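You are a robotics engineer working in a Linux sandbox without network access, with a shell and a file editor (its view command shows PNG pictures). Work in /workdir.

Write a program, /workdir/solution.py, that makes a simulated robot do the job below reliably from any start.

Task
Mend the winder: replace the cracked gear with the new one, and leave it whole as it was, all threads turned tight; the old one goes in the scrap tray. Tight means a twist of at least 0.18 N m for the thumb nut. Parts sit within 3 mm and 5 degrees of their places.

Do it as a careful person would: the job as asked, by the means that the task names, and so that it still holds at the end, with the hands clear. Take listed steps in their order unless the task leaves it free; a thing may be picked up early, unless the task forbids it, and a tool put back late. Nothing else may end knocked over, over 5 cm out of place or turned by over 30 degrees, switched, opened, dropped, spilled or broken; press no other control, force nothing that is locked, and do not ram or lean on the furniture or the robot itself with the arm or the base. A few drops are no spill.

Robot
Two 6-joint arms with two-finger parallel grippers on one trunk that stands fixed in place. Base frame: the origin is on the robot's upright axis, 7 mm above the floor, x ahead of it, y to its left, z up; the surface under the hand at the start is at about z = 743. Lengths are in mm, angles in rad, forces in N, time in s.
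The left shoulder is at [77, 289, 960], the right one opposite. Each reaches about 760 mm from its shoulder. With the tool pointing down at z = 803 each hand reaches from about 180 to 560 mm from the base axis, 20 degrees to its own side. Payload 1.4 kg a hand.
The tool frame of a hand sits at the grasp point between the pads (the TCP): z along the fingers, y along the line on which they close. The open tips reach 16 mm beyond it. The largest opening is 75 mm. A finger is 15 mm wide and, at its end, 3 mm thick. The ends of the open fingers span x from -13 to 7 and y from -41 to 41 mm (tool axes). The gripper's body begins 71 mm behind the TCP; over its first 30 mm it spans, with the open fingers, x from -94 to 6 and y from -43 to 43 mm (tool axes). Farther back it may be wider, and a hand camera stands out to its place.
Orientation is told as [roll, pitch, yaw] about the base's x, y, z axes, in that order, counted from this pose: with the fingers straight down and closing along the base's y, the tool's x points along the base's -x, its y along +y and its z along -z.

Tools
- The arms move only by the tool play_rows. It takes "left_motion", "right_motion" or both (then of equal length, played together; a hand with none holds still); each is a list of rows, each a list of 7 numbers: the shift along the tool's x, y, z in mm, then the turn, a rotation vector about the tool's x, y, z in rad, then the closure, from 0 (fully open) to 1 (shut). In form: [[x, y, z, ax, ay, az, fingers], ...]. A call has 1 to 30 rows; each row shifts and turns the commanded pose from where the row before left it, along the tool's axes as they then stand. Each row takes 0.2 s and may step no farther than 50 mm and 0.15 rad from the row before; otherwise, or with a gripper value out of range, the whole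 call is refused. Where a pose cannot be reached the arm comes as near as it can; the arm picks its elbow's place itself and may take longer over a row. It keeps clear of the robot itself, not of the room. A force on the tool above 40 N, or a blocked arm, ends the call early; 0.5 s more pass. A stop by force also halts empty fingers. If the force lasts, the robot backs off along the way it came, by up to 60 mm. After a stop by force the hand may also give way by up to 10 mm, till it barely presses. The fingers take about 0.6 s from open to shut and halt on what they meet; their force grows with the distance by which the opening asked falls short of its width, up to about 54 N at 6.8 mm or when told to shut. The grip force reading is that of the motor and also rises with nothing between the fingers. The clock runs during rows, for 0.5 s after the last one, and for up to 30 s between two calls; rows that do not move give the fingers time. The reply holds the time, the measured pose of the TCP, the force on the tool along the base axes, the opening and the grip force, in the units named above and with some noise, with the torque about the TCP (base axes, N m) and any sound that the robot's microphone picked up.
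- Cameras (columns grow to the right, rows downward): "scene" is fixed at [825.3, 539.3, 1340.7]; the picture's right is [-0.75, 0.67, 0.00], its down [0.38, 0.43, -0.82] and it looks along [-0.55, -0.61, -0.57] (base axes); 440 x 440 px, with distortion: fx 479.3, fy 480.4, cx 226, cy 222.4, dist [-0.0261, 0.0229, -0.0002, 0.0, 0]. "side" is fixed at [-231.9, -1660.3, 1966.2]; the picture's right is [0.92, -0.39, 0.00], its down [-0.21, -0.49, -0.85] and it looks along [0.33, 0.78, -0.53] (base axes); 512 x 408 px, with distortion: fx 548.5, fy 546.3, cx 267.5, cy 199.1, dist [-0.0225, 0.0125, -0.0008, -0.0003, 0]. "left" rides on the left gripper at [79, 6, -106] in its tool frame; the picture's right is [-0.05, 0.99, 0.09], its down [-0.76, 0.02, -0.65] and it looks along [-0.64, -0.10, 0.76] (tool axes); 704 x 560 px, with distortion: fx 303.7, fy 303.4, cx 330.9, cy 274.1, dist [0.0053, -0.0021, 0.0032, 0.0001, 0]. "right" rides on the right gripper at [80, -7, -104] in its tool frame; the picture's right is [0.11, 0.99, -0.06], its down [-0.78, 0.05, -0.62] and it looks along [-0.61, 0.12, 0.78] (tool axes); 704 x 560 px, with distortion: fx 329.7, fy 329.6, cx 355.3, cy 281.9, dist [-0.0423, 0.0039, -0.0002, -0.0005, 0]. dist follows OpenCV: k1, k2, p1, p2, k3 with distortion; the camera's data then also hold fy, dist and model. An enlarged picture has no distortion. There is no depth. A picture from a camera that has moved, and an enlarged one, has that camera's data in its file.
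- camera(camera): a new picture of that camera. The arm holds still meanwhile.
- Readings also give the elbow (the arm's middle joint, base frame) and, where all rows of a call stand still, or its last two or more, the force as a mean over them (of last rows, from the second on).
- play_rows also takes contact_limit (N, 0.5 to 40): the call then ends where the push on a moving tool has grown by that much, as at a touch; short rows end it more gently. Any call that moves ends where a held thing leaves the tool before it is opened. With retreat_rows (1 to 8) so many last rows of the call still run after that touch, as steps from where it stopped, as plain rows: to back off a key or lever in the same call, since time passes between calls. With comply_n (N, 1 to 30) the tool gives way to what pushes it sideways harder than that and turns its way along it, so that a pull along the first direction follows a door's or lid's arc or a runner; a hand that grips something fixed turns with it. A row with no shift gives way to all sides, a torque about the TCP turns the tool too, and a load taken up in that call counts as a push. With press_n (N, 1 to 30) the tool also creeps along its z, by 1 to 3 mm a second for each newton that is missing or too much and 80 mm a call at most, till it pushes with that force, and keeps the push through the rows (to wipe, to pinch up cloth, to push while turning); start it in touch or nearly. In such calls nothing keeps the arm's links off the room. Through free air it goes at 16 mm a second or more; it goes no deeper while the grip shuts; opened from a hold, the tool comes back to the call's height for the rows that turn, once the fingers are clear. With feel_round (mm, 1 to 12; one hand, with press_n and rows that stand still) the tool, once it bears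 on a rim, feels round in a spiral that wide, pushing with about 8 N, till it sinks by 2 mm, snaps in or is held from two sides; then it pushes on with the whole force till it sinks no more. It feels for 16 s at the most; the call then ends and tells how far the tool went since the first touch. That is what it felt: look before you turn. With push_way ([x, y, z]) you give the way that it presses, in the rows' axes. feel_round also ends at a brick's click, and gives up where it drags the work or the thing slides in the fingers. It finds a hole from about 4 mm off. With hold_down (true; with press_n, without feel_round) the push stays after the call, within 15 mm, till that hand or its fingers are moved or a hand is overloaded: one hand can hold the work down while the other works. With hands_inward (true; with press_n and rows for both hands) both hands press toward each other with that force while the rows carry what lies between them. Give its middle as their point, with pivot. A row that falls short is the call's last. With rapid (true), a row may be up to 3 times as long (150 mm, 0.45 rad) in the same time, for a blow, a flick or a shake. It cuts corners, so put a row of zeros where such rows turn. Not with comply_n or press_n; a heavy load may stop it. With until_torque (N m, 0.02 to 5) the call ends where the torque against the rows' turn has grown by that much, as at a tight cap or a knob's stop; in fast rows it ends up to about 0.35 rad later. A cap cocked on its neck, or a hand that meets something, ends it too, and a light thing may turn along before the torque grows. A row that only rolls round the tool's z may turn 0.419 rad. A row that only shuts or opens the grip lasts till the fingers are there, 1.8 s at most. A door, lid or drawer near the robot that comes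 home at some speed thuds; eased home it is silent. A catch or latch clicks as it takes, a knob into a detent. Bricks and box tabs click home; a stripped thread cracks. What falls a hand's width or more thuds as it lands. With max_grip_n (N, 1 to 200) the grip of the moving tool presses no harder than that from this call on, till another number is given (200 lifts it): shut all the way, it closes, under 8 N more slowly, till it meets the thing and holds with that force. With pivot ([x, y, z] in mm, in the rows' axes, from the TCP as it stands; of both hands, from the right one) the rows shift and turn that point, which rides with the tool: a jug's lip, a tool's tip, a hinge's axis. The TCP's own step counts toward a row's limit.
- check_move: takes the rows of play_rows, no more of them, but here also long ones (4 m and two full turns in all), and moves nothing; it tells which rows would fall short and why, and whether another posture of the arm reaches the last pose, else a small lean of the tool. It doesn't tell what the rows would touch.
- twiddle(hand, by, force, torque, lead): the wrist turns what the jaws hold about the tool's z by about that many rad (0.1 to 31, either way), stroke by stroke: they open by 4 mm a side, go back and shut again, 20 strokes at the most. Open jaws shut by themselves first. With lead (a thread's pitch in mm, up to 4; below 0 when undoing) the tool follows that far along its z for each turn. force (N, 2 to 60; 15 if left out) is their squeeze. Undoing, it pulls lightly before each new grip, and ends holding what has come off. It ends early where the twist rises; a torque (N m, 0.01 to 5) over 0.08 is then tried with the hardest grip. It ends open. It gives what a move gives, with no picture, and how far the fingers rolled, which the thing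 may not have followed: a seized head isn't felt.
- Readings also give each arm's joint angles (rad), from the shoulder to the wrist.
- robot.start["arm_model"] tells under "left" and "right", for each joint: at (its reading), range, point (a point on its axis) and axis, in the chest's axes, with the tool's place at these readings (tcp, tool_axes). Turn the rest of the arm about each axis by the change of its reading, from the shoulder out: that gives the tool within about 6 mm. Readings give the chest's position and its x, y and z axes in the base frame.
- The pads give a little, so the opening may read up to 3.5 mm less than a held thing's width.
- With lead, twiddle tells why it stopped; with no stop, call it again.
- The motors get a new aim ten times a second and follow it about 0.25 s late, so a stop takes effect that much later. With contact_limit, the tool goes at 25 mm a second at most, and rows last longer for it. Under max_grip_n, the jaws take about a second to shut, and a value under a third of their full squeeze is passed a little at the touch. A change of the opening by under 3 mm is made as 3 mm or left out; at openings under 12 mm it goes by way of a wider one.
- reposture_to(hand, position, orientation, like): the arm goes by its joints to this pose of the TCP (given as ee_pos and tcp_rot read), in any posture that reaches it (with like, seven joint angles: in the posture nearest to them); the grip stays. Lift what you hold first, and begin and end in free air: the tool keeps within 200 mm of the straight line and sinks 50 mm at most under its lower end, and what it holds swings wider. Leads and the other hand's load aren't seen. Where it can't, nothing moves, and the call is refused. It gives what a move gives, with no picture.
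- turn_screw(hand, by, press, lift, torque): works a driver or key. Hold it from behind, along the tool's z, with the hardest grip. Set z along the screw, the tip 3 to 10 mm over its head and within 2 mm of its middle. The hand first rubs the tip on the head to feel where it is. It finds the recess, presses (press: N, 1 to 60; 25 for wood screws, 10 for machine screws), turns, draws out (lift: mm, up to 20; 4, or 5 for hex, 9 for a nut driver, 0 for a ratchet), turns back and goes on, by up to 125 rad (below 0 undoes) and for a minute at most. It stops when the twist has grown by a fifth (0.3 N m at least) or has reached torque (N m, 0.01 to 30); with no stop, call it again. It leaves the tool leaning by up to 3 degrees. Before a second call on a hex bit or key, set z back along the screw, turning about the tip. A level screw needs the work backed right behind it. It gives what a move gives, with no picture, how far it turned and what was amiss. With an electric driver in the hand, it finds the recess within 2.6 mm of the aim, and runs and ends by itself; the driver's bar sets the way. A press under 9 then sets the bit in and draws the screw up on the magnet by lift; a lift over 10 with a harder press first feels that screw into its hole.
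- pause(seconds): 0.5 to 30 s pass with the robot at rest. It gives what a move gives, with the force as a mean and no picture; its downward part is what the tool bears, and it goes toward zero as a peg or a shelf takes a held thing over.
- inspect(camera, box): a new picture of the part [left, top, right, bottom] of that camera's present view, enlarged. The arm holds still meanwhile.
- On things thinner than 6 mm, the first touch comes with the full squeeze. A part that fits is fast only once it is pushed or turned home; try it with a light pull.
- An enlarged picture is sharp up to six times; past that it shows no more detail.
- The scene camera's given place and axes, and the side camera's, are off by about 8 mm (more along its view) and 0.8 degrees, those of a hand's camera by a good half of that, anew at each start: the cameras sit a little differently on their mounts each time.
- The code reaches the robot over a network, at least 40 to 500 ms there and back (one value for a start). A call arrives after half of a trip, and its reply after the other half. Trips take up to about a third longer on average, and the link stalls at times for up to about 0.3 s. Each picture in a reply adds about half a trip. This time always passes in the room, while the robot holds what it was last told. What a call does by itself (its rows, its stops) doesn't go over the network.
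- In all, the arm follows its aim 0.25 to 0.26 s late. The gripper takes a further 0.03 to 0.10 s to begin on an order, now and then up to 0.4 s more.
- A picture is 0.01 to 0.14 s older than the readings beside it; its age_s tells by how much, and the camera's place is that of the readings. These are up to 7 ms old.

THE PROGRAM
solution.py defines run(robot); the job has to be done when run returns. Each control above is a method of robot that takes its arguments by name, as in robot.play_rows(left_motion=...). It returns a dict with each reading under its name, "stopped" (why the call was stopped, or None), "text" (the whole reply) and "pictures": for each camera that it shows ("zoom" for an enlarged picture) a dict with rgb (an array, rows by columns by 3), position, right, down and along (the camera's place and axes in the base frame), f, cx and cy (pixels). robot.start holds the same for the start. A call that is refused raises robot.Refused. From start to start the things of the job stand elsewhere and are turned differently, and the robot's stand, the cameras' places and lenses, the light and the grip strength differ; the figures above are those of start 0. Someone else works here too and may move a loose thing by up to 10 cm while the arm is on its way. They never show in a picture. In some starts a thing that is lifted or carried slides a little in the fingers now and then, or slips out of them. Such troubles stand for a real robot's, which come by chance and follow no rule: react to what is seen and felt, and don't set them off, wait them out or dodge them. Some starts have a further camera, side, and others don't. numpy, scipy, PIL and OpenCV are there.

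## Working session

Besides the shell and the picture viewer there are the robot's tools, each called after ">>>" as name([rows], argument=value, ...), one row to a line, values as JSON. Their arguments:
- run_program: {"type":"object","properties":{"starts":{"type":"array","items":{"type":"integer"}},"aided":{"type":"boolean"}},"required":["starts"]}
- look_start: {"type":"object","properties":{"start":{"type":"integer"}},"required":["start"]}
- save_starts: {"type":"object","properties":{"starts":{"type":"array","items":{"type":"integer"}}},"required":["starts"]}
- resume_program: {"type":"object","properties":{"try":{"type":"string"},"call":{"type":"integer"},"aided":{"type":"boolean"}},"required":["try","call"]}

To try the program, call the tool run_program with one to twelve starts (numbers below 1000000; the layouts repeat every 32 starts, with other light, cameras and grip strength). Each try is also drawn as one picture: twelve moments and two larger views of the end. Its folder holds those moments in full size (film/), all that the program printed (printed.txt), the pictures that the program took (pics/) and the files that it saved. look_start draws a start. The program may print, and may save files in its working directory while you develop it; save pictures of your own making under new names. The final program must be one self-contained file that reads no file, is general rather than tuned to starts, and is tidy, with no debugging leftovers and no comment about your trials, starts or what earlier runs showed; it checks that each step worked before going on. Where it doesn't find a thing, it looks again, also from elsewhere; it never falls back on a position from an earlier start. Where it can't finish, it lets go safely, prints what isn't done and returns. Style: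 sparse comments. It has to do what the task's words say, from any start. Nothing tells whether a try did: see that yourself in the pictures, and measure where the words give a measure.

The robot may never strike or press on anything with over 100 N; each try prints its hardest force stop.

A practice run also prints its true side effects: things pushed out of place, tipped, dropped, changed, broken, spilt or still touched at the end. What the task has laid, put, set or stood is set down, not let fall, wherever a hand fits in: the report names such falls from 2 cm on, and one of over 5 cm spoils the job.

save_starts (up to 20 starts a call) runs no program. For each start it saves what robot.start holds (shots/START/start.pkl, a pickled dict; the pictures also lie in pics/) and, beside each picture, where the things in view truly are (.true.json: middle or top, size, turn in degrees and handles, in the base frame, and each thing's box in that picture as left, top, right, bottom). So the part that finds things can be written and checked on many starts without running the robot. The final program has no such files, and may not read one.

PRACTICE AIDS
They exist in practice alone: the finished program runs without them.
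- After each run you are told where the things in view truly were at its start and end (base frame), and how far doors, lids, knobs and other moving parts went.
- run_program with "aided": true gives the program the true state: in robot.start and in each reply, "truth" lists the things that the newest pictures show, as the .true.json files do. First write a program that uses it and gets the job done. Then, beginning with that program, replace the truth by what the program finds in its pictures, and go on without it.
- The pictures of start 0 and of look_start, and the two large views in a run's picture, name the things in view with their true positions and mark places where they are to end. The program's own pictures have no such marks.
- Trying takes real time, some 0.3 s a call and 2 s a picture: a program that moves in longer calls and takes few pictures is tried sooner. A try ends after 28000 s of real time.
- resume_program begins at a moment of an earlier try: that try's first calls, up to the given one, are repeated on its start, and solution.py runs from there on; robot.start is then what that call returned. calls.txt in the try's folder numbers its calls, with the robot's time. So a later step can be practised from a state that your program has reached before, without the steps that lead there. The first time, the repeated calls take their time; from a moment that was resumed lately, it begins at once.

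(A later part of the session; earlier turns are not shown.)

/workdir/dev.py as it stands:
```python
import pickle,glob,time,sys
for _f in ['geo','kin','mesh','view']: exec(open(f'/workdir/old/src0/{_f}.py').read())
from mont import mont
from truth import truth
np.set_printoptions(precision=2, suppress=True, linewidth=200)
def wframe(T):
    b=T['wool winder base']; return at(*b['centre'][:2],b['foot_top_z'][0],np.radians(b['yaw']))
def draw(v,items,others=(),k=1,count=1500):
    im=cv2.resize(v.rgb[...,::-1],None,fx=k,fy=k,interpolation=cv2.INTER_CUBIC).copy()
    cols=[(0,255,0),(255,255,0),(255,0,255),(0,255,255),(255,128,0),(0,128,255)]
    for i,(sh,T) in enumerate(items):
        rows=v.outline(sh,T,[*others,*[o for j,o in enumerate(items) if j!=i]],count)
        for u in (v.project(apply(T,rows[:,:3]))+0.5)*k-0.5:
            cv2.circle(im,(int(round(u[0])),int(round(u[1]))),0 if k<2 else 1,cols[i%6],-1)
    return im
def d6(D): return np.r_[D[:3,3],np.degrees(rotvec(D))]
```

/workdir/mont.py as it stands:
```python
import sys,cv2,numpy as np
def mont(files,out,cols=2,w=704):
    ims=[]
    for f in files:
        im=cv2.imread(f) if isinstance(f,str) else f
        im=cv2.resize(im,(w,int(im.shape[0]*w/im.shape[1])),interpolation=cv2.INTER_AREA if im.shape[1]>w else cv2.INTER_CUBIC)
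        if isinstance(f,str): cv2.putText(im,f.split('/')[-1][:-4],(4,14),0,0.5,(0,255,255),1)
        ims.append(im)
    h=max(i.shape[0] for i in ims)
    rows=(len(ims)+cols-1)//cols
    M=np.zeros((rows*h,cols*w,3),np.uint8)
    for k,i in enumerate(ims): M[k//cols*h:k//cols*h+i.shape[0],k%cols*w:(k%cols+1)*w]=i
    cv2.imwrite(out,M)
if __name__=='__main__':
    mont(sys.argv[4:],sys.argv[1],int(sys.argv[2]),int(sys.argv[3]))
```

```bash
cd /workdir; cat src/things.py src/sight.py src/plan.py
```

```text
class Thing:
    """A thing on the bench. Seat: its place on the winder; depth: how far it is lifted to come free;
    width and pinch: how wide it is where it is held, and the height of the fingertips on it;
    period: the turn after which it looks the same."""

    def __init__(self, name, shape, seat=None, depth=0, width=0, pinch=0, weight=0, period=2 * np.pi):
        self.name, self.shape, self.seat, self.depth = name, shape, seat, depth
        self.width, self.pinch, self.weight, self.period = width, pinch, weight, period
        self.pose, self.seated, self.lost = None, seat is not None, False
        self.low, self.high = np.min([s.low for s in shape], 0), np.max([s.high for s in shape], 0)
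        self.radius = np.linalg.norm(self.high - self.low) / 2
        self.points = surface(shape, 6)

    @property
    def middle(self):
        return apply(self.pose, (self.low + self.high) / 2)


def surface(shape, spacing):
    """Points along all edges of a shape."""
    ends = np.concatenate([s.edges[:, :2] for s in shape])
    P = np.concatenate([np.linspace(a, b, int(np.linalg.norm(b - a) / spacing) + 2) for a, b in ends])
    return P[np.unique(np.round(2 * P / spacing), axis=0, return_index=True)[1]]


@lru_cache(None)
def hand_points(opening):
    body = [prism(rect(x, x + 26, -y, y), -130, -56) for x in range(-96, 0, 26) for y in (25, 50, 72)]
    camera = [prism(rect(8, 104, -y, y), -135, -88) for y in (10, 28)]
    wrist = [lathe((r, -135), x=-44) for r in (60, 105)]
    return np.r_[surface(finger_shape(opening)[:2], 3), surface(body + camera + wrist, 8)]


class Terrain:
    """Heights of the things on the table, each grown sideways by a margin."""

    def __init__(self, things, table, margin):
        self.grid = np.full((900, 500), table, np.float32)
        blocks = [apply(t.pose, s.edges[:, 0]) for t in things for s in t.shape if len(s.faces)]
        for P in sorted(blocks, key=lambda P: P[:, 2].max()):
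            cv2.fillConvexPoly(self.grid, cv2.convexHull(self.cells(P)), float(P[:, 2].max()))
        size = 2 * round(margin / 2) + 1
        self.grid = cv2.dilate(self.grid, cv2.getStructuringElement(cv2.MORPH_ELLIPSE, (size, size)))

    @staticmethod
    def cells(P):
        return np.clip(np.round((P[..., :2] + (0, 900)) / 2), 0, (499, 899)).astype(np.int32)

    @staticmethod
    def points(z):
        y, x = np.mgrid[-900:900:2, 0:1000:2]
        return np.dstack([x, y, np.full(x.shape, z)])

    def depth(self, P):
        """How far the points have to rise to be clear."""
        u, v = self.cells(P).T
        return float(np.max(self.grid[v, u] - P[:, 2]))


GOOD, FAIR = 0.45, 0.35
TABLE_HEIGHT = 743.0


class Sight:
    """What is known of the things on the bench, kept up to date from the hands' cameras."""

    def __init__(self, robot):
        self.robot = robot
        self.hands = [Hand(robot, side) for side in ("left", "right")]
        self.base = Thing("winder", base_shape(), at())
        self.wheel = Thing("large gear", wheel_shape(), at(WHEEL_X, 0, 20))
        self.old = Thing("cracked gear", gear_shape(), at(GEAR_X, 0, 20), 32, 21, 13, 0.2, np.pi)
        self.new = Thing("new gear", gear_shape(), at(GEAR_X, 0, 20), 32, 21, 13, 0.2, np.pi)
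        self.new.seated = False
        self.bridge = Thing("bridge", bridge_shape(), at(0, 0, 33), 20, 38, 1.0, 1.9)
        self.nut = Thing("thumb nut", nut_shape(), at(STUD_X, 0, 41), 8.7, 27, 5, 0.15, 0)
        self.crank = Thing("crank", crank_shape(), at(WHEEL_X, 0, 42), 11, 30, 2.5, 0.8)
        self.cone = Thing("cone", cone_shape(), at(GEAR_X, 0, 42), 11, 39, 45, 1.0, np.pi)
        self.tray = Thing("scrap tray", tray_shape(), period=np.pi)
        self.leaflet = Thing("leaflet", leaflet_shape())
        self.parts = [self.old, self.new, self.bridge, self.nut, self.crank, self.cone]
        self.things = [self.base, self.wheel, *self.parts, self.tray, self.leaflet]
        self.ignored = []

    @property
    def table(self):
        return TABLE_HEIGHT if self.base.pose is None else self.base.pose[2, 3]

    def known(self, *but):
        return [t for t in self.things if t.pose is not None and t not in (*but, *self.ignored)]

    @contextmanager
    def without(self, *things):
        before, self.ignored = self.ignored, [*self.ignored, *things]
        try:
            yield
        finally:
            self.ignored = before

    def move_winder(self, T):
        for thing in self.things[::-1]:
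            if thing.seated:
                seat = thing.seat if thing.pose is None else inv(self.base.pose) @ thing.pose
                thing.pose = None if T is None else T @ seat

    def hiders(self, hand, *but):
        eye = inv(hand.camera)
        return [(finger_shape(float(hand.reading("width"))), inv(hand.mount)),
                *[(t.shape, eye @ t.pose) for t in self.known(*but) if not t.lost]]

    def check_mount(self, hand):
        """Finds where the camera truly sits, from how it sees the fingers."""
        hand.open(38)
        view = hand.picture(apply(hand.pose, (-10, 0, 0)), 45)
        shape, told = finger_shape(float(hand.reading("width"))), inv(hand.told_mount)
        guesses = []
        for z in (-12, -6, 0, 6, 12):
            T = at(z=z) @ told
            guesses.append(Guess(shape, view.slide([(shape, T)], 90)[1] @ T, [5, 5, 7, 0.004, 0.004, 0.004], told))
            refine(view, guesses[-1:], np.eye(3))
        best = max(guesses, key=lambda g: g.score)
        if best.score < GOOD:
            raise Trouble(f"the {hand.side} camera doesn't show the fingers")
        hand.mount = inv(best.pose)

    def match_winder(self, hand, view, point, doubt):
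        """The best fit of the winder near where it is expected: score, shift, its spread, and the parts' fits."""
        eye = inv(hand.camera)
        pivot = apply(eye, point)
        parts = [t for t in self.known() if t.seated]
        hiders = self.hiders(hand, self.leaflet, *parts)
        reach = int(np.clip((5 + 3 * doubt[:3].max()) * view.f / pivot[2], 12, 240))
        twist = min(doubt[3:].max(), 0.05)
        best = None
        for turn in (0, twist, -twist, 2 * twist, -2 * twist):
            start = nudge(np.eye(4), np.r_[0, 0, 0, turn * unit(pivot)], pivot)
            start = view.slide([(t.shape, start @ eye @ t.pose) for t in parts], reach, hiders, 3 + reach // 100)[1] @ start
            guesses = {t: Guess(t.shape, start @ eye @ t.pose, self.seat_slack(t)) for t in parts}
            shift, spread = refine(view, list(guesses.values()), eye[:3, :3], hiders, 2 * doubt + ([3] * 3 + [0.01] * 3),
                                   pivot, (16, 12, 6, 3) if reach > 60 else (10, 6, 3))
            score = sum(g.score * g.count for g in guesses.values()) / (sum(g.count for g in guesses.values()) + 30)
            if best is None or score > best[0]:
                best = score, shift @ start, spread, guesses
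            if score > GOOD + 0.08:
                break
        return best

    def seat_slack(self, thing):
        if thing is self.base:
            return [1e-5] * 6
        return [0.3, 0.3, 4 if thing is self.nut else 0.1, 0.002, 0.002, 0.003 if thing is self.bridge else 0.03]

    def sight_winder(self, hand, view, point):
        score, shift, spread, guesses = self.match_winder(hand, view, point, hand.doubt(point))
        if score < GOOD:
            return False
        camera = hand.camera @ inv(shift)
        hand.calibrate(camera @ inv(hand.mount), point, np.hypot(spread, [0.15] * 3 + [0.002] * 3))
        for thing, guess in guesses.items():
            if guess.score > GOOD and guess.count > 60 and thing in (self.wheel, self.old, self.new, self.crank, self.cone):
                thing.pose = thing.pose @ at(yaw=yaw_of(inv(thing.pose) @ camera @ guess.pose))
        return True

    def scan(self, hand, view, shape, poses, reach, scale=3, hiders=(), keep=4):
        """Slides the shape about each pose, level and by up to reach mm. Returns the poses that match best."""
        camera, found = hand.camera, []
        eye, middle = inv(camera), np.mean([s.low + s.high for s in shape if s.drawn], 0) / 2
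        for T in poses:
            p = apply(eye @ T, middle)
            pixels = int(min(reach * view.f / max(p[2], 50), 300))
            if p[2] > 50 and np.all(np.abs(view.project(p) - view.size / 2) < view.size / 2 + pixels):
                score, shift = view.slide([(shape, eye @ T)], pixels, hiders, scale)
                was, ray = camera[:3, :3] @ p, camera[:3, :3] @ apply(shift, p)
                found.append((score, pose(p=ray * was[2] / min(ray[2], -1) - was) @ T))
        best = []
        for _, T in sorted(found, key=lambda f: -f[0]):
            if len(best) < keep and all(np.linalg.norm(gap(T, B) / ([reach / 2] * 3 + [0.2] * 3)) > 1 for B in best):
                best.append(T)
        return best

    def match(self, hand, view, thing, starts, reach, unseen=1.0):
        """The best fit of one thing within reach, in mm, of any of the given poses: score and pose."""
        eye = inv(hand.camera)
        hiders = self.hiders(hand, self.leaflet, thing)
        view = view.warmth() if thing is self.tray else view
        if thing is hand.held:
            across = hand.pose[:3, 1] * [1, 1, 0]
            axes, about = rot([0, 0, np.arctan2(-across[0], across[1])]), apply(inv(hand.grip), (0, 0, 10))
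            slack = [3, 0.7, 2, 0.02, 0.06, 0.02 if thing is self.bridge else 0.1]
        else:
            axes, about, slack = np.eye(3), (0, 0, 0), [*[0.4 if thing.seated else reach] * 2, 2, 0.01, 0.01, 0.2]
        guesses = [Guess(thing.shape, eye @ T, slack, eye @ starts[0] if thing is hand.held else None, about)
                   for T in [starts[0], *self.scan(hand, view, thing.shape, starts, reach, 3, hiders)]]
        for guess in guesses:
            refine(view, [guess], eye[:3, :3] @ axes, hiders)
        scores = [np.sqrt(g.score * g.weakest(unseen)) * g.count / (g.count + 10) for g in guesses]
        return max(scores), hand.camera @ guesses[np.argmax(scores)].pose

    def look(self, hand, thing, point=None, radius=None, reach=8):
        """Takes a close picture and updates the hand and the thing from it. Tells whether the thing was seen."""
        point = thing.middle if point is None else point
        near = np.all(np.abs(apply(inv(self.base.pose), point)[:2]) < (125, 70))
        view = hand.picture(point, radius or max(thing.radius + 10, 70 if near else 40))
        if thing is self.base:
            return self.sight_winder(hand, view, point)
        if near and not (self.sight_winder(hand, view, point) or self.sight_winder(hand, hand.picture(), point)):
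            raise Mishap("the winder isn't where it was", self.base)
        if thing is hand.held:
            thing.pose = hand.pose @ hand.grip
        score, T = self.match(hand, view, thing, [thing.pose], reach)
        seen = score > (GOOD if thing is self.tray else FAIR)
        if seen and not thing.seated:
            thing.pose = T
            if thing is hand.held:
                hand.grip = inv(hand.pose) @ T
        elif seen and thing is self.nut:
            thing.pose = thing.pose @ at(z=gap(T, thing.pose)[2])
        return seen


TRUNK = 152
BULK = np.array([(x, side * y, z) for x, y, z in ((104, 28, -88), (104, 28, -135), (8, 72, -56), (8, 72, -130),
                                                  (-96, 72, -56), (-96, 72, -130), (-10, 35, -240)) for side in (1, -1)])
Plan = namedtuple("Plan", "cost hand grasp goal")
Stroke = namedtuple("Stroke", "hand grasp low high")


def grasp_on(thing, yaw, lean):
    G = tool((0, 0, 0), yaw, lean)
    pad, tips = apply(G, (-min(8 * abs(lean), 2.5), 0, 11)), apply(G, [(-7.2, 0, 16), (5.1, 0, 16)])
    return at(-pad[0], -pad[1], thing.pinch - tips[:, 2].min()) @ G


def strain(hand, T, rise):
    """How awkward a tool pose is for the arm; infinite if it can't rise that far from there."""
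    cost = 0.0
    for z in (rise, 0):
        q = hand.joints(at(z=z) @ T, 1)
        room = hand.chain.room(q)
        if room < 0.08 or apply(T, BULK)[:, 0].min() < TRUNK:
            return np.inf
        cost += 0.015 / room + 0.06 * q[5] ** 2 + 0.15 * q[4] ** 2
    return cost


class Planner(Sight):
    """Chooses hands, grasps, places and ways."""

    def __init__(self, robot):
        super().__init__(robot)
        self.overviews, self.sheets, self.top, self.bare = [], [], None, None

    def opening(self, thing):
        return min(75, thing.width + 24)

    def options(self, thing, T, choices=None):
        """The ways to hold the thing at this pose, the easiest first."""
        others, P = Terrain(self.known(thing), self.table, 6), hand_points(self.opening(thing))
        if choices is None:
            own = Terrain([thing], -np.inf, 2)
            yaws = (0, np.pi) if thing is self.bridge else np.arange(24) * np.pi / 12
            grasps = [(2 * (lean - 0.25) ** 2, grasp_on(thing, yaw, lean)) for yaw in yaws for lean in np.arange(-1, 6) * 0.15]
            choices = [Plan(cost, hand, G, T) for cost, G in grasps if own.depth(apply(thing.pose @ G, P)) < 0 for hand in self.hands]
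        rise = thing.high[2] - thing.pinch + 15 if thing.depth < 20 else thing.depth + 15
        sunk = max(0, self.table - T[2, 3])
        found = []
        for cost, hand, grasp, _ in choices:
            cost += strain(hand, T @ grasp, rise)
            if cost < np.inf and others.depth(apply(T @ grasp, P)) < 1 + sunk + 3 * (hand.held is thing):
                found.append(Plan(cost, hand, grasp, T))
        return sorted(found, key=lambda p: p.cost)

    def holds(self, thing):
        held = [Plan(0, hand, inv(hand.grip), thing.pose) for hand in self.hands if hand.held is thing]
        return held or self.options(thing, thing.pose)

    def direct(self, thing, goals, choices):
        return min((p for goal in goals for p in self.options(thing, goal, choices)), key=lambda p: p.cost, default=None)

    def seats(self, thing):
        """The poses in which the thing fits the winder as its gears now stand."""
        wheel, gear = (yaw_of(inv(self.base.pose) @ t.pose) * t.seated for t in (self.wheel, self.new))
        spin = {self.new: wrap(-wheel * 40 / 14, np.pi / 7), self.crank: wrap(wheel, np.pi / 2), self.cone: wrap(gear, np.pi / 2)}
        turns = np.arange(0, 2 * np.pi - 0.01, thing.period or np.pi / 3)
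        return [self.base.pose @ thing.seat @ at(yaw=turn + spin.get(thing, 0)) for turn in turns]

    def span(self, hand, grasp, terrain):
        """The widest turn that the hand can make on the thumb nut with this grasp."""
        seat, turns, P = self.base.pose @ self.nut.seat, np.arange(-16, 17) * 0.1, hand_points(46)
        x, y, _ = -apply(inv(seat), hand.chain.foot)
        grasp = at(yaw=np.arctan2(y, x) - yaw_of(grasp @ pose(DOWN))) @ grasp
        poses = [seat @ at(yaw=turn) @ grasp for turn in turns]
        free = [strain(hand, T, 38) < np.inf and terrain.depth(apply(T, P)) < 0 for T in poses]
        runs = list(accumulate(free, lambda run, ok: (run + 1) * ok))
        last = int(np.argmax(runs))
        return Stroke(hand, grasp, turns[last] - 0.1 * (runs[last] - 1), turns[last])

    def stroke(self):
        terrain = Terrain(self.known(self.nut), self.table, 4)
        held = [(hand, inv(hand.grip)) for hand in self.hands if hand.held is self.nut]
        grasps = held or [(hand, grasp_on(self.nut, 0, 0.1 * k)) for hand in self.hands for k in range(7)]
        best = max((self.span(*g, terrain) for g in grasps), key=lambda s: s.high - s.low - 1.2 * tilt_of(s.grasp @ pose(DOWN)))
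        if best.high - best.low < (0 if held else 0.3):
            raise Trouble("no hand can turn the thumb nut")
        return best

    def reserved(self, thing):
        """Points that the hands and the bridge will need once this thing is out of the way."""
        with self.without(thing, *[t for t in self.parts if t.seated]):
            hand, grasp, low, high = self.stroke()
            tools = [self.base.pose @ self.nut.seat @ at(yaw=turn) @ grasp for turn in np.arange(low, high, 0.2)]
            for other in self.parts:
                holds = self.holds(other) if other is not thing else []
                plan = self.direct(other, self.seats(other), holds)
                tools += [plan.goal @ plan.grasp, other.pose @ plan.grasp] if plan else [p.goal @ p.grasp for p in holds[:1]]
        P = [apply(T, hand_points(60)) for T in tools]
        if self.bridge.seated and self.old.seated and thing is not self.bridge:
            with self.without(thing, *[t for t in self.parts if t.seated]):
                for plan in islice(self.spots(self.bridge), 1):
                    P += [apply(plan.goal @ plan.grasp, hand_points(60)), apply(plan.goal, self.bridge.points)]
        return np.concatenate(P)

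    def spots(self, thing, near=None):
        """Plans to stand the thing on the table, the better ones first."""
        choices = self.holds(thing)[:8]
        near = thing.pose[:3, 3] if near is None else near
        bare = self.bare & (Terrain(self.known(thing), self.table, 0).grid < self.table + 1)
        terrain, P = Terrain(self.known(thing), self.table - 4, 10), hand_points(self.opening(thing))
        needed, spare = self.reserved(thing), bare.copy()
        spare[tuple(Terrain.cells(needed[needed[:, 2] < self.table + thing.high[2] + 10]).T[::-1])] = False
        bare, spare = (cv2.distanceTransform(m.astype(np.uint8), cv2.DIST_L2, 3) * 2 for m in (bare, spare))
        places = apply(self.base.pose, [(x, y, 0) for x in range(-400, 401, 12) for y in range(-220, 130, 8)])
        yaws, costs = yaw_of(self.base.pose) + np.arange(48) * np.pi / 24, []
        for yaw in yaws:
            u, v = np.moveaxis(Terrain.cells(places[:, None] + apply(at(yaw=yaw), thing.points[::5])), 2, 0)
            room = bare[v, u].min(1)
            cost = np.linalg.norm((places - near)[:, :2], axis=1) / 500 + 4 / (room + 1) + 5 / (spare[v, u].min(1) + 3)
            for own, hand, grasp, _ in choices:
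                x, y, _ = (places + apply(at(yaw=yaw) @ grasp, hand.chain.wrist) - hand.chain.foot).T
                spin = wrap(yaw + yaw_of(grasp @ pose(DOWN)) - np.arctan2(y, x))
                costs.append(np.where(room > 6, cost + own + 0.06 * spin ** 2 + (np.hypot(x, y) / 500 - 0.66) ** 2, np.inf))
        costs = np.reshape(costs, (len(yaws), len(choices), len(places)))
        order = np.argsort(costs, None)[:np.isfinite(costs).sum()]
        ranks = np.unique(np.geomspace(100, 100 + costs.size, 4000).astype(int)) - 100
        for batch in np.array_split(order[ranks[ranks < len(order)]], 20):
            plans = []
            for i, j, k in zip(*np.unravel_index(batch, costs.shape)):
                (_, hand, grasp, _), spot = choices[j], at(*places[k], yaws[i])
                if terrain.depth(apply(spot @ grasp, P)) < 0:
                    plans.append(Plan(costs[i, j, k] + strain(hand, spot @ grasp, 60), hand, grasp, spot))
            yield from sorted([p for p in plans if p.cost < np.inf], key=lambda p: p.cost)[:1]

    def travel(self, hand, goal):
        """Takes the hand and its load over all that is in the way, to just above the goal."""
        terrain = Terrain(self.known(hand.held), self.table + 10, 16)
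        P = np.r_[hand_points(round(float(hand.reading("width")))), hand_points(round(75 * (1 - hand.closure))), hand_points(0)]
        if hand.held:
            P = np.r_[P, apply(hand.grip, hand.held.points)]

        def lifted(T):
            for _ in range(20):
                T = at(x=max(0, TRUNK - 6 - apply(T, BULK)[:, 0].min())) @ T
                T = at(z=max(0, terrain.depth(apply(T, P)) + 12)) @ T
                q = hand.joints(T, 2)
                if hand.chain.room(q) > 0.04:
                    return T
                T = nudge(T, np.r_[0, 0, 0, rot([0, 0, q[0]]) @ (0, -0.05, 0)])
            raise Trouble(f"the {hand.side} arm can't reach far enough")

        start, end = lifted(hand.pose), lifted(goal)
        if gap(start, hand.pose)[2] > 10 or hand.adrift:
            hand.glide(start, 8, learn=not hand.adrift)
        if hand.adrift:
            hand.regain_aim()
        a, b = hand.joints(start), hand.joints(end)
        if np.abs(b - a).max() < 0.01:
            return
        n = int(np.max(np.abs(b - a) / (0.055, 0.06, 0.08, 0.1, 0.1, 0.11))) + 2
        across = [hand.model(q, hand.errors) for q in np.linspace(a, b, n + 1)]
        tops = maximum_filter1d([T[2, 3] + terrain.depth(apply(T, P)) + 17 for T in across], 3)
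        across = [lifted(at(z=max(0, z - T[2, 3])) @ T) for z, T in zip(tops, across)]
        if not hand.follow(line(hand.pose, across[0], 12) + across + line(across[-1], end, 12)):
            raise Mishap(f"the {hand.side} arm was stopped on its way")

    def rest(self, hand):
        side = np.sign(hand.chain.foot[1])
        goal = tool((255, 380 * side, self.table + 200), 0.35 * side, 0.1)
        if np.linalg.norm(gap(goal, hand.pose)[:3]) > 40:
            self.travel(hand, goal)

    def use(self, hand):
        for other in self.hands:
            if other is not hand:
                self.rest(other)
```

```bash
cd /workdir; cat src/search.py src/shapes.py
```

```text
def grid(xs, ys):
    return [at(x, y) for x in xs for y in ys]


def spun(poses, step, span=2 * np.pi):
    return [T @ at(yaw=a) for T in poses for a in np.linspace(0, span, int(np.ceil(span / step)), endpoint=False)]


def ground(view, P):
    """Log colours at these points of the camera's frame, and which of them are in sight."""
    uv = view.project(P).astype(np.float32)
    free = cv2.remap(view.free, uv[..., 0], uv[..., 1], cv2.INTER_LINEAR)
    return np.log(view.colours(uv) + 20), (free > 0.99) & (P[..., 2] > 50)


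def clutter(view, eye, table):
    """Which cells of the table are in sight, and on which something seems to lie."""
    colours, seen = ground(view, apply(eye, Terrain.points(table)))
    contrast = cv2.morphologyEx(colours, cv2.MORPH_GRADIENT, np.ones((3, 3))).max(2)
    return seen, cv2.morphologyEx((seen & (contrast > 0.16)).astype(np.uint8), cv2.MORPH_CLOSE, np.ones((9, 9))) > 0


class Search(Planner):
    """Finds the winder, the free table, and things that aren't where they were."""

    def stand_over(self, hand, point, height=200, back=130, turn=0.0):
        self.use(hand)
        x, y, _ = point - hand.chain.foot
        swing = np.arctan2(y, x)
        p = apply(at(*hand.chain.foot[:2], point[2] + height, swing), (np.clip(np.hypot(x, y) - back, 210, 500), 0, 0))
        self.travel(hand, tool(p, swing + turn, 0.05))

    def get_sight(self, hand, point, radius):
        P = apply(inv(hand.camera), point + np.c_[circle(radius, n=8), np.zeros(8)])
        if np.any(np.abs(P[:, :2]) > P[:, 2:] * (1.0, 0.8)) or P[:, 2].mean() > 380:
            self.stand_over(hand, point, 150, 30)

    def lookouts(self, *points):
        for stand in ((150, 20, 0), (190, 120, 0.7), (190, 120, -0.7), (170, -50, 0)):
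            for rank in range(2):
                for point in points:
                    hands = [h for h in self.hands if h.held] or self.hands
                    for hand in sorted(hands, key=lambda h: np.linalg.norm(point - h.chain.foot))[rank:rank + 1]:
                        if rank == 0 or np.linalg.norm((point - hand.chain.foot)[:2]) < 600:
                            self.stand_over(hand, point, *stand)
                            yield hand

    def spot_winder(self, hand):
        view, was = hand.picture(), self.base.pose
        view.blank(self.hiders(hand, *[t for t in self.things if t is not hand.held]))
        places = [at(z=self.table) @ T for T in grid(range(280, 660, 110), range(-390, 400, 130))]
        for T in self.scan(hand, view, winder_sketch(), spun(places, 0.14), 75, 2, keep=8):
            self.move_winder(T)
            score, shift, *_ = self.match_winder(hand, view, self.base.middle, np.r_[[20] * 3, [0.05] * 3])
            T = hand.camera @ shift @ inv(hand.camera) @ T
            if was is None:
                T = nudge(T, np.r_[0, 0, 0, np.cross(T[:3, 2], (0, 0, 1))], apply(hand.pose, hand.chain.wrist))
            self.move_winder(at(*T[:2, 3], (T if was is None else was)[2, 3], yaw_of(T)))
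            if score > FAIR and self.look(hand, self.base):
                return True
        self.move_winder(was)
        return False

    def square_up(self, hand, gear):
        """Of the turns that look alike at the teeth, takes the one that fits the gear's square."""
        view, eye = hand.picture(gear.middle, 36), inv(hand.camera)
        guesses = [Guess(gear.shape[2:], eye @ gear.pose @ at(yaw=k * np.pi / 7), [0.5, 0.5, 0.5, 0.005, 0.005, 0.005],
                         about=(0, 0, 28)) for k in range(-3, 4)]
        for guess in guesses:
            refine(view, [guess], eye[:3, :3], self.hiders(hand, gear), reaches=(8, 4))
        scores = [g.score for g in guesses]
        log("square", np.array(scores))
        gear.pose = gear.pose @ at(yaw=(np.argmax(scores) - 3) * np.pi / 7)

    def recognise(self, hand, thing, place):
        self.get_sight(hand, place, 0)
        view, was = hand.picture(place, thing.radius + 55), thing.pose
        view.blank(self.hiders(hand, thing))
        gear, wide = thing in (self.old, self.new), (-45, 0, 45) if thing.radius > 70 else (0,)
        starts = spun([at(*place) @ T for T in grid(wide, wide)], 0.14, np.pi / 7 if gear else thing.period or 0.1)
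        score, thing.pose = self.match(hand, view, thing, starts, 35 if len(wide) > 1 else 65, 0.3)
        if score > FAIR:
            self.get_sight(hand, thing.middle, thing.radius)
            view = hand.picture(thing.middle, thing.radius + 25)
            score, thing.pose = self.match(hand, view, thing, [thing.pose], 25, 0.0)
            middle = view.project(apply(inv(hand.camera), [[thing.middle]]))
            yellowed = view.warmth().colours(middle).mean() > 170
            log("recognise", thing.name, round(score, 2), view.warmth().colours(middle).mean(), thing.pose[:3, 3])
            if score > (GOOD + 0.17 if thing is self.tray else GOOD) and (not gear or yellowed == (thing is self.old)):
                if thing is self.new:
                    self.square_up(hand, thing)
                return True
        thing.pose = was
        return False

    def sweep(self, hand, thing, view):
        """Takes a close look at what lies unexplained on the table, the nearest first."""
        near = (self.base if thing.pose is None else thing).middle
        view = copy(view)
        view.blank(self.hiders(hand, thing))
        spots = Terrain.points(self.table)[clutter(view, inv(hand.camera), self.table)[1] & self.top]
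        reach = np.min([np.linalg.norm((spots - h.chain.foot)[:, :2], axis=1) for h in self.hands], 0)
        spots = spots[(np.linalg.norm(spots - near, axis=1) < 420) & (reach < 700)]
        for _ in range(5):
            close = []
            while len(spots) and np.sum(close) < thing.radius * 2.5:
                spots = np.delete(spots, np.flatnonzero(close), 0)
                first = spots[np.argsort(np.linalg.norm(spots - near, axis=1))[:1]]
                close = np.linalg.norm(spots - first, axis=1) < min(2 * thing.radius, 130)
            if not len(spots):
                break
            if self.recognise(hand, thing, spots[close].mean(0)):
                return True
            spots = spots[~close]
        return False

    def find(self, thing):
        sides = apply(self.base.pose, [(230, 30, 0), (-230, 30, 0)])
        for hand in self.lookouts(*(sides if thing.pose is None else [np.r_[thing.middle[:2], self.table]])):
            if thing is self.base:
                found = self.look(hand, thing) or self.spot_winder(hand)
            else:
                self.look(hand, self.base)
                found = thing.pose is not None and self.look(hand, thing) or self.sweep(hand, thing, hand.picture())
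            if found:
                thing.lost = False
                return
        raise Trouble(f"the {thing.name} can't be found")

    def overview(self, hand):
        """Adds a whole picture to what is known of the table and of the leaflet that stands on it."""
        view, bench = hand.picture(), self.base.pose
        view.blank(self.hiders(hand, self.leaflet))
        self.overviews.append((view, inv(hand.camera)))
        starts = [bench @ T @ at(yaw=a) for T in grid((-100, 0, 100), (100, 180, 260)) for a in np.linspace(-0.5, 0.5, 17)]
        for T in self.scan(hand, view, self.leaflet.shape[:1], starts, 65, keep=3):
            self.sheets.append(self.match(hand, view, self.leaflet, [T], 12, 0.5))
        votes = [s + sum(t ** 3 for t, B in self.sheets if np.linalg.norm(gap(A, B)[:2]) < 20) for s, A in self.sheets]
        if max(votes, default=0) > GOOD:
            T = self.sheets[np.argmax(votes)][1]
            self.leaflet.pose = at(*T[:2, 3], self.table, yaw_of(T))
        self.map_table()
        return view

    def table_edge(self):
        """The line nearest to the winder along which the colour steps in all overviews, as a frame."""
        y, x = np.mgrid[-60:-330:-2, -400:401:8]
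        frames = [self.base.pose @ at(yaw=a) for a in np.arange(-0.6, 0.6, 0.009)]
        votes = 0
        for view, eye in self.overviews:
            lines = []
            for T in frames:
                colours, seen = ground(view, apply(eye @ T, np.dstack([x, y, 0 * x])))
                seen = seen[4:] & seen[:-4]
                steps = np.clip(colours[4:] - colours[:-4], -0.12, 0.12) * seen[..., None]
                lines.append(np.linalg.norm(steps.sum(1), axis=1) / (seen.sum(1) + 25))
            votes = votes + cv2.dilate(np.array(lines), np.ones((3, 3)))
        first = np.argmax(votes.max(0) >= 0.75 * votes.max())
        votes[:, first + 4:] = 0
        turn, row = np.unravel_index(votes.argmax(), votes.shape)
        return frames[turn] @ at(y=y[row + 2, 0])

    def map_table(self):
        cells = Terrain.points(self.table)
        self.top = apply(inv(self.table_edge()), cells)[..., 1] > 8
        bare = np.zeros_like(self.top)
        for view, eye in self.overviews:
            seen, busy = clutter(view, eye, self.table)
            bare |= cv2.erode((seen & ~busy).astype(np.uint8), np.ones((5, 5))) > 0
        labels = cv2.connectedComponents((bare & self.top).astype(np.uint8), connectivity=4)[1]
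        beside = np.all(np.abs(apply(inv(self.base.pose), cells)[..., :2]) < (150, 90), 2)
        self.bare = np.isin(labels, labels[beside & (labels > 0)])

    def survey(self):
        for hand in self.hands:
            self.check_mount(hand)
            hand.open(3)
        if not any(self.spot_winder(hand) for hand in chain(self.hands, self.first_lookouts())):
            raise Trouble("the winder can't be found")
        for hand in self.hands:
            if self.look(hand, self.base):
                self.overview(hand)
        for hand, side in zip(self.hands, (-1, 1)):
            self.stand_over(hand, apply(self.base.pose, (side * 170, 20, 0)), back=90)
            hand.feel_friction()
            self.look(hand, self.base)
            view = self.overview(hand)
            for thing in (self.tray, self.new):
                thing.lost = thing.pose is None and not self.sweep(hand, thing, view)

    def first_lookouts(self):
        for ahead, turn in ((60, 0.5), (0, -1.0), (50, 0.5)):
            for hand in self.hands:
                self.travel(hand, nudge(hand.pose, np.array([ahead, 0, 0, 0, 0, turn])))
                yield hand


WHEEL_X, GEAR_X, STUD_X, PIN_X = -27.0, 55.0, -102.0, 104.0
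TRAY_FLOOR = 4.0
SMALL_FLANK = [(17.2, 2.6), (21.0, 2.0), (23.7, 0.8)]


def drive_hub():
    return [lathe((10.5, 10), (10.5, 21.8)), Solid((square(6.9), 21.8), (square(6.9), 31.7), (square(5.95), 33)),
            lathe((4.25, 33))]


def base_shape():
    plate = Solid((rounded(120, 68, 15.5), 3), (rounded(120, 68, 15.5), 16), (rounded(118, 66, 13.5), 18))
    pillars = [lathe((8.5, 18), (8.5, 33), x=x) for x in (STUD_X, PIN_X)]
    washers = [lathe((8, 18), (8, 20), x=GEAR_X)]
    axles = [lathe((3.9, 20), (3.9, 50.5), (2.9, 52), x=x) for x in (WHEEL_X, GEAR_X)]
    pin = lathe((4.6, 33), (4.6, 41.5), (3.3, 44.6), x=PIN_X)
    stud = lathe((3.95, 33), (3.95, 47.5), (2.8, 49.7), x=STUD_X)
    guide = [lathe((1.4, 18), (1.4, 78), x=106, y=54), lathe((7, 78), (7, 91), x=106, y=54, drawn=False)]
    return [plate, *pillars, *washers, *axles, pin, stud, *guide]


def wheel_shape():
    return [prism(toothed(40, [(56.3, 2.65), (60.0, 2.08), (62.8, 0.9)]), 0, 10), *drive_hub()]


def gear_shape():
    return [prism(toothed(14, SMALL_FLANK, 0.5), 0, 10), *drive_hub()]


def bridge_shape():
    holes = [lathe((r, 8), x=x) for x, r in ((WHEEL_X, 11.2), (GEAR_X, 11.2), (STUD_X, 4.6), (PIN_X, 5.3))]
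    return [prism(rect(-116, 116, -19, 19), 0, 8), *holes]


def cone_shape():
    return [lathe((28.1, 0), (28.1, 4)), lathe((22, 4), (17.6, 84), (16.1, 87.2)), Solid((rect(-16, 16, -0.8, 0.8), 87.4))]


def crank_shape():
    return [lathe((15, 0), (15, 12), (14, 13), tone=-1), prism(rect(-7, 7, -41.7, 29), 3.5, 11.7, tone=-1),
            lathe((12, 4), (12, 17), (9, 20), y=29, tone=-1), Solid((square(7.35), 13)),
            lathe((6, 12), (8, 19.7), (8, 36), (5.5, 40), y=-34)]


def nut_shape():
    return [lathe((8.8, 0), (8.8, 8.5), tone=-1), lathe((13.7, 8.5), (13.7, 18.5), (13, 20), tone=-1, creased=False),
            lathe((13, 20)), lathe((4.35, 20))]


def tray_shape():
    rim = prism(rounded(64.5, 49.5, 10), 27, 27.2, tone=-1, creased=False)
    rim.faces = rim.faces[:0]
    walls = [rect(-63, -61, -44, 44), rect(61, 63, -44, 44), rect(-59, 59, -48, -46), rect(-59, 59, 46, 48)]
    return [rim, prism(rounded(62, 47, 9), 0, TRAY_FLOOR - 1, drawn=False), *[prism(w, 0, 26, drawn=False) for w in walls]]


def finger_shape(opening):
    levels = [(-61, -89, 3.7, 29.3), (-36, -55, 2.2, 17.7), (-11.6, -30.8, 0.75, 7.8), (16, -7.2, 0.1, 2.95)]
    fingers = [Solid(*[(rect(back, 5.1, *sorted(s * (opening / 2 + np.array([inner, outer])))), z)
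                       for z, back, inner, outer in levels], tone=-1, creased=False) for s in (1, -1)]
    return [*fingers, prism(rect(-120, 8, -90, 90), -100, -54, drawn=False)]


def leaflet_shape():
    card = Solid((rect(-210, 210, 0, 0.1), 0), (rect(-210, 210, 135, 135.1), 265), tone=1)
    card.faces = card.faces[:0]
    return [card, *[prism(rect(-215, 215, y - 6, 193), 0, 1.95 * y, drawn=False) for y in range(3, 136, 6)]]


def winder_sketch():
    return [prism(rounded(120, 68, 15.5, 3), 3, 17), lathe((60, 29), (60, 30), x=WHEEL_X),
            prism(rect(-116, 116, -19, 19), 33, 41), lathe((22, 46), (17.5, 128), x=GEAR_X),
            lathe((13.2, 46), (13.2, 61), x=STUD_X)]
```

```bash
cd /workdir; for s in 0 2 14; do echo == $s; grep -E "RAMP|FAILED" runs/020_start$s/log.txt; done
```

```text
== 0
[102] RAMP air 24:13/-7 82:14/-7 143:13/-5 181:13/-6
[118] RAMP air -20:-16/6 -79:-17/7 -140:-16/7 -178:-16/6
[186] RAMP loosen 29:32/-18 122:40/-14 215:46/-12 313:49/-11 409:53/-11 507:54/-11 605:57/-10 700:62/-9 795:66/-10 892:69/-11 990:72/-11 1092:69/-11 1187:74/-11 1286:75/-11 1386:75/-10 1491:70/-10
[190] FAILED , in run ramp('loosen', 1.6, 0.025); ramp('back', -1.65, 0.025); ramp('more', -0.5, 0.02) ~~~~^^^^^^^^^^^^^^^^^^^^^^ File "solution.py", line 1661, in ramp hand.relax(); hand.open(46); hand.loosen(job.base.middle, 1, 0.03); job.look(hand, nut) ~~~~~~~~^^^^^^^^^^^ File "solution.py", line 1615, in f r = old(self, *a, **k); after(self, r, *a, **k); return r File "solution.py", line 891, in look raise Mishap("the winder isn't where it was", self.base) <run_path>.Mishap: the winder isn't where it was
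== 2
[99] RAMP air 21:16/-8 79:17/-9 141:15/-9 182:12/-10
[115] RAMP air -18:-18/7 -79:-17/8 -136:-20/8 -175:-19/5
[183] RAMP loosen 26:36/-19 121:41/-15 219:42/-13 315:46/-11 411:51/-11 500:61/-10 597:65/-12 694:67/-10 794:68/-12 893:68/-11 991:71/-11 1090:71/-11 1191:71/-10 1290:71/-10 1393:69/-10 1495:66/-12
[252] RAMP back -38:-24/11 -134:-28/13 -233:-28/9 -325:-36/11 -425:-36/11 -519:-42/10 -615:-46/10 -715:-47/11 -817:-44/11 -915:-46/11 -1014:-48/10 -1117:-44/10 -1222:-40/12 -1319:-42/15 -1417:-45/20 -1511:-50/26 -1571:-53/33
[256] FAILED 1.6, 0.025); ramp('back', -1.65, 0.025); ramp('more', -0.5, 0.02) ~~~~^^^^^^^^^^^^^^^^^^^^^^ File "solution.py", line 1661, in ramp hand.relax(); hand.open(46); hand.loosen(job.base.middle, 1, 0.03); job.look(hand, nut) ~~~~~~~~^^^^^^^^^^^ File "solution.py", line 1615, in f r = old(self, *a, **k); after(self, r, *a, **k); return r File "solution.py", line 891, in look raise Mishap("the winder isn't where it was", self.base) <run_path>.Mishap: the winder isn't where it was
== 14
[111] RAMP air 24:13/-5 84:13/-5 144:13/-5 182:12/-4
[127] RAMP air -23:-13/5 -84:-12/6 -146:-11/7 -186:-8/4
[195] RAMP loosen 31:30/-17 132:30/-12 233:29/-11 329:32/-9 425:37/-8 518:44/-8 615:47/-8 713:49/-7 812:50/-7 910:52/-7 1005:56/-7 1104:58/-6 1206:56/-7 1303:58/-7 1403:59/-7 1506:55/-8
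[264] RAMP back -44:-18/8 -139:-23/6 -236:-25/6 -335:-27/7 -429:-33/9 -527:-35/7 -625:-37/6 -722:-40/8 -821:-41/9 -921:-41/11 -1021:-40/10 -1122:-40/11 -1222:-40/10 -1322:-40/12 -1416:-45/15 -1515:-47/19 -1576:-48/27
[294] RAMP more -13:-36/16 -79:-50/30 -148:-61/37 -216:-73/44 -289:-80/54 -358:-91/59 -407:-92/60
```

```bash
cd /workdir; cat lib.py src/dev.py exp/full.py sum.sh; ls runs/019_start11 | head -20
```

```text
import pickle,glob,time,sys,os
for _f in ['geo','kin','mesh','view','shapes','hand','things','sight','plan','search','job']:
    if os.path.exists(f'/workdir/src/{_f}.py'): exec(compile(open(f'/workdir/src/{_f}.py').read(),f'/workdir/src/{_f}.py','exec'))
from mont import mont
log=lambda *a:None
DEG=np.array([1,1,1,57.3,57.3,57.3])
from truth import truth
np.set_printoptions(precision=2, suppress=True, linewidth=200)
def wframe(T):
    b=T['wool winder base']; return at(*b['centre'][:2],b['foot_top_z'][0],np.radians(b['yaw']))
def draw(v,items,others=(),k=1,count=1000):
    im=cv2.resize(v.rgb[...,::-1],None,fx=k,fy=k,interpolation=cv2.INTER_CUBIC).copy()
    cols=[(0,255,0),(255,255,0),(255,0,255),(0,255,255),(255,128,0),(0,128,255)]
    for i,(sh,T) in enumerate(items):
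        rows=v.outline(sh,T,[*others,*[o for j,o in enumerate(items) if j!=i]],count)
        for u in (v.project(apply(T,rows[:,:3]))+0.5)*k-0.5:
            cv2.circle(im,(int(round(u[0])),int(round(u[1]))),0 if k<2 else 1,cols[i%6],-1)
    return im
def d6(D): return np.r_[D[:3,3],np.degrees(rotvec(D))]
import json
from PIL import Image
def rundir(n,st=None):
    return sorted(glob.glob(f'/workdir/runs/{int(n):03d}_*' if st is None else f'/workdir/runs/{int(n):03d}_start{st}'))[0]
def snaps(d):
    out=[]
    with open(d+'/snaps.pkl','rb') as f:
        while True:
            try: out.append(pickle.load(f))
            except EOFError: return out
def loadpic(d,call):
    C=[int(l.split()[0]) for l in open(d+'/calls.txt') if l.split()[-1] in('inspect','camera')]
    F=sorted([f for f in glob.glob(d+'/pics/*.png') if not os.path.basename(f).startswith('000')],key=lambda f:int(os.path.basename(f).split('_')[0]))
    f=F[C.index(call)-len(C)];p=json.load(open(f[:-3]+'json'));p['rgb']=np.array(Image.open(f).convert('RGB'));return p
class _R: pass
def bench(st=0,cls=None):
    r=_R();r.start=pickle.load(open(f'/workdir/shots/{st}/start.pkl','rb'));return (cls or Job)(r)
def restore(B,s):
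    h=B.hands[s['side']=='right']
    for o in B.hands: o.held=None
    h.mount,h.q,h.errors,h.cov,h.grip=s['mount'],s['q'],s['errors'].copy(),s['cov'].copy(),s['grip'];h.reply={h.side+'_width':s['width']}
    for t in B.things:
        t.pose=s['poses'].get(t.name);t.seated=t.name in s['seated']
        if t.name==s['held']: h.held=t
    return h
def overlay(d,s,B,k=1):
    v=View(loadpic(d,s['call']));eye=inv(s['camera'])
    items=[(t.shape,eye@s['poses'][t.name]) for t in B.things if t.name in s['poses'] and any(x.drawn for x in t.shape)]+[(finger_shape(s['width']),inv(s['mount']))]
    im=draw(v,items,k=k,count=250);cv2.putText(im,f"{s['call']} {s['tag']}",(5,20),0,.7,(0,255,255),2);return im
def from_ck(n,st,last=True):
    "bench restored from a run's last checkpoint and last snaps"
    d=rundir(n,st);B=bench(st%32);f=max(glob.glob(d+'/ck_*.pkl'),key=lambda f:int(f.split('_')[-1][:-4]));c=pickle.load(open(f,'rb'))
    B.__dict__.update(c['extra'])
    for h,x,ch in zip(B.hands,c['hands'],c['chains']): h.__dict__.update(x);h.held=None;h.chain.__dict__.update(ch)
    for s in snaps(d):
        if last is True or s['call']<=last: restore(B,s)
    return B


import pickle, time, os
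np.set_printoptions(precision=2, suppress=True, linewidth=200)
DEG = np.array([1, 1, 1, 57.3, 57.3, 57.3])
LOG = open('log.txt', 'w')
ST = dict(call=0, truth={}, t0=time.time())
def log(*a): print(' '.join(' '.join(map(str, (f"[{ST['call']}]", *a))).split()).replace('[ ', '['), file=LOG, flush=True)
def d6(D): return np.r_[D[:3, 3], np.degrees(rotvec(D))]
NAMES = {'winder': 'wool winder base', 'bridge': 'gear bridge', 'cone': 'winding cone'}
class Spy:
    def __init__(s, r):
        s.r = r; s.start = r.start; s.Refused = r.Refused; s.note(r.start)
    def note(s, rep):
        for t in rep.get('truth') or []:
            if 'centre' in t: ST['truth'][t['name']] = dict(t, call=ST['call'])
    def __getattr__(s, name):
        def f(**k):
            ST['call'] += 1
            rep = getattr(s.r, name)(**k); s.note(rep); ST['t'] = rep.get('t', ST.get('t'))
            for p in (rep.get('pictures') or {}).values(): ST['pic'] = p
            extra = [l for l in rep['text'].split('\n') if l and not l.startswith(('t:', 'left_', 'right_', 'chest', 'left joints allow', 'right joints allow'))]
            if any('left the tool' in l for l in extra): log('SLIP', ST['t'])
            if extra and name not in ('inspect', 'camera'): log('   TEXT', name, extra)
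            return rep
        return f
def true_pose(name):
    t = ST['truth'][NAMES.get(name, name)]
    return at(*t['centre'][:2], t['foot_top_z'][0], np.radians(t['yaw']))
def rel_str(job, thing, old=False):
    P = inv(job.base.pose) @ thing.pose
    s = f"{P[:3, 3].round(1)} y{np.degrees(yaw_of(P)):.1f} t{np.degrees(tilt_of(P)):.1f}"
    t = ST['truth'].get(NAMES.get(thing.name, thing.name))
    if t and (old or t['call'] == ST['call']) and 'wool winder base' in ST['truth']:
        Q = inv(true_pose('winder')) @ true_pose(thing.name) @ at(y=-97 * (thing.name == 'leaflet')) if thing is not job.base else true_pose('winder')
        s += f" TRUE {Q[:3, 3].round().astype(int)} y{np.degrees(yaw_of(Q)):.0f} t{t['tilt']}"
    return s
def pstr(T): return f"{T[:3, 3].round(1)} yaw {np.degrees(yaw_of(T)):.1f} tilt {np.degrees(tilt_of(T)):.1f}"
def snap(job, hand, tag=''):
    with open('snaps.pkl', 'ab') as f:
        pickle.dump(dict(call=ST['call'], tag=tag, side=hand.side, camera=hand.camera, mount=hand.mount, width=float(hand.reading('width')),
                         q=hand.q, errors=hand.errors, cov=hand.cov, held=hand.held and hand.held.name, grip=hand.grip,
                         poses={t.name: t.pose for t in job.known()}, seated=[t.name for t in job.known() if t.seated],
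                         truth={k: v for k, v in ST['truth'].items()}), f)
def wrap_method(cls, name, after):
    old = getattr(cls, name)
    def f(self, *a, **k):
        r = old(self, *a, **k); after(self, r, *a, **k); return r
    setattr(cls, name, f)
def _look(self, r, hand, thing, *a, **k):
    snap(self, hand, thing.name)
    log('LOOK', hand.side, thing.name, r, ST.pop('w', ''), ST.pop('m', ''), rel_str(self, thing))
wrap_method(Sight, 'look', _look)
def _mw(self, r, hand, view, point, doubt):
    c = hand.camera
    ST['w'] = f"W {r[0]:.2f} {(gap(c @ inv(r[1]) @ inv(c) @ pose(p=point), pose(p=point)) * DEG).round(1)}"
wrap_method(Sight, 'match_winder', _mw)
def _m(self, r, hand, view, thing, starts, *a, **k): ST['m'] = f"M {r[0]:.2f} {(gap(r[1], starts[0]) * DEG).round(1)}"
wrap_method(Sight, 'match', _m)
def checkpoint(job, tag):
    st = dict(call=ST['call'], truth=ST['truth'], extra={k: v for k, v in job.__dict__.items() if isinstance(v, (np.ndarray, float, int))},
              hands=[{k: (v.name if k == 'held' and v else v) for k, v in h.__dict__.items() if k not in ('robot', 'reply', 'chain', 'lens')} for h in job.hands],
              chains=[h.chain.__dict__ for h in job.hands], lens=[{k: v for k, v in h.lens.items() if k != 'rgb'} for h in job.hands],
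              things={t.name: (t.pose, t.seated, t.lost) for t in job.things})
    pickle.dump(st, open(f"ck_{ST['call']}.pkl", 'wb')); log('CHECKPOINT', tag, round(time.time() - ST['t0']), ST.get('t'))
def resume(robot):
    import base64, zlib
    st = pickle.loads(zlib.decompress(base64.b64decode(STATE))); ST['call'], ST['truth'] = st['call'], st['truth']
    def init(self, robot, side):
        i = side == 'right'; self.__dict__.update(st['hands'][i]); self.robot, self.reply = robot, robot.start
        self.chain = Chain.__new__(Chain); self.chain.__dict__.update(st['chains'][i]); self.lens = dict(st['lens'][i], rgb=np.zeros((560, 704, 3)))
    Hand.__init__ = init
    job = Job(Spy(robot)); job.__dict__.update(st['extra'])
    rep = job.robot.pause(seconds=0.5)
    for t in job.things:
        t.pose, t.seated, t.lost = st['things'][t.name]
        for h in job.hands:
            h.reply = rep
            if h.held == t.name: h.held = t
    return job
import traceback
def run(robot):
    job = resume(robot) if 'STATE' in globals() else Job(Spy(robot))
    try:
        for k, (name, *step) in enumerate(job.steps()):
            if k < getattr(job, 'done', 0): continue
            job.persist(*step); job.done = k + 1; checkpoint(job, name)
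        for h in job.hands: job.rest(h)
        log('ALL DONE')
    except Exception: log('FAILED', traceback.format_exc()[-500:])
#!/bin/bash
# sum.sh run : one short report per start
for d in /workdir/runs/$(printf %03d $1)_*; do echo "== $(basename $d): $(grep CHECKPOINT $d/log.txt | tail -1 | cut -c1-80)"; grep -E "MISHAP|SLIP|ALL DONE|heard" $d/log.txt | cut -c1-120 | head -${2:-8}; grep FAILED $d/log.txt | tail -c 130; done
calls.txt
ck_165.pkl
ck_183.pkl
ck_202.pkl
ck_226.pkl
ck_38.pkl
ck_55.pkl
ck_73.pkl
film
film.png
log.txt
pics
printed.txt
snaps.pkl
solution.py
```

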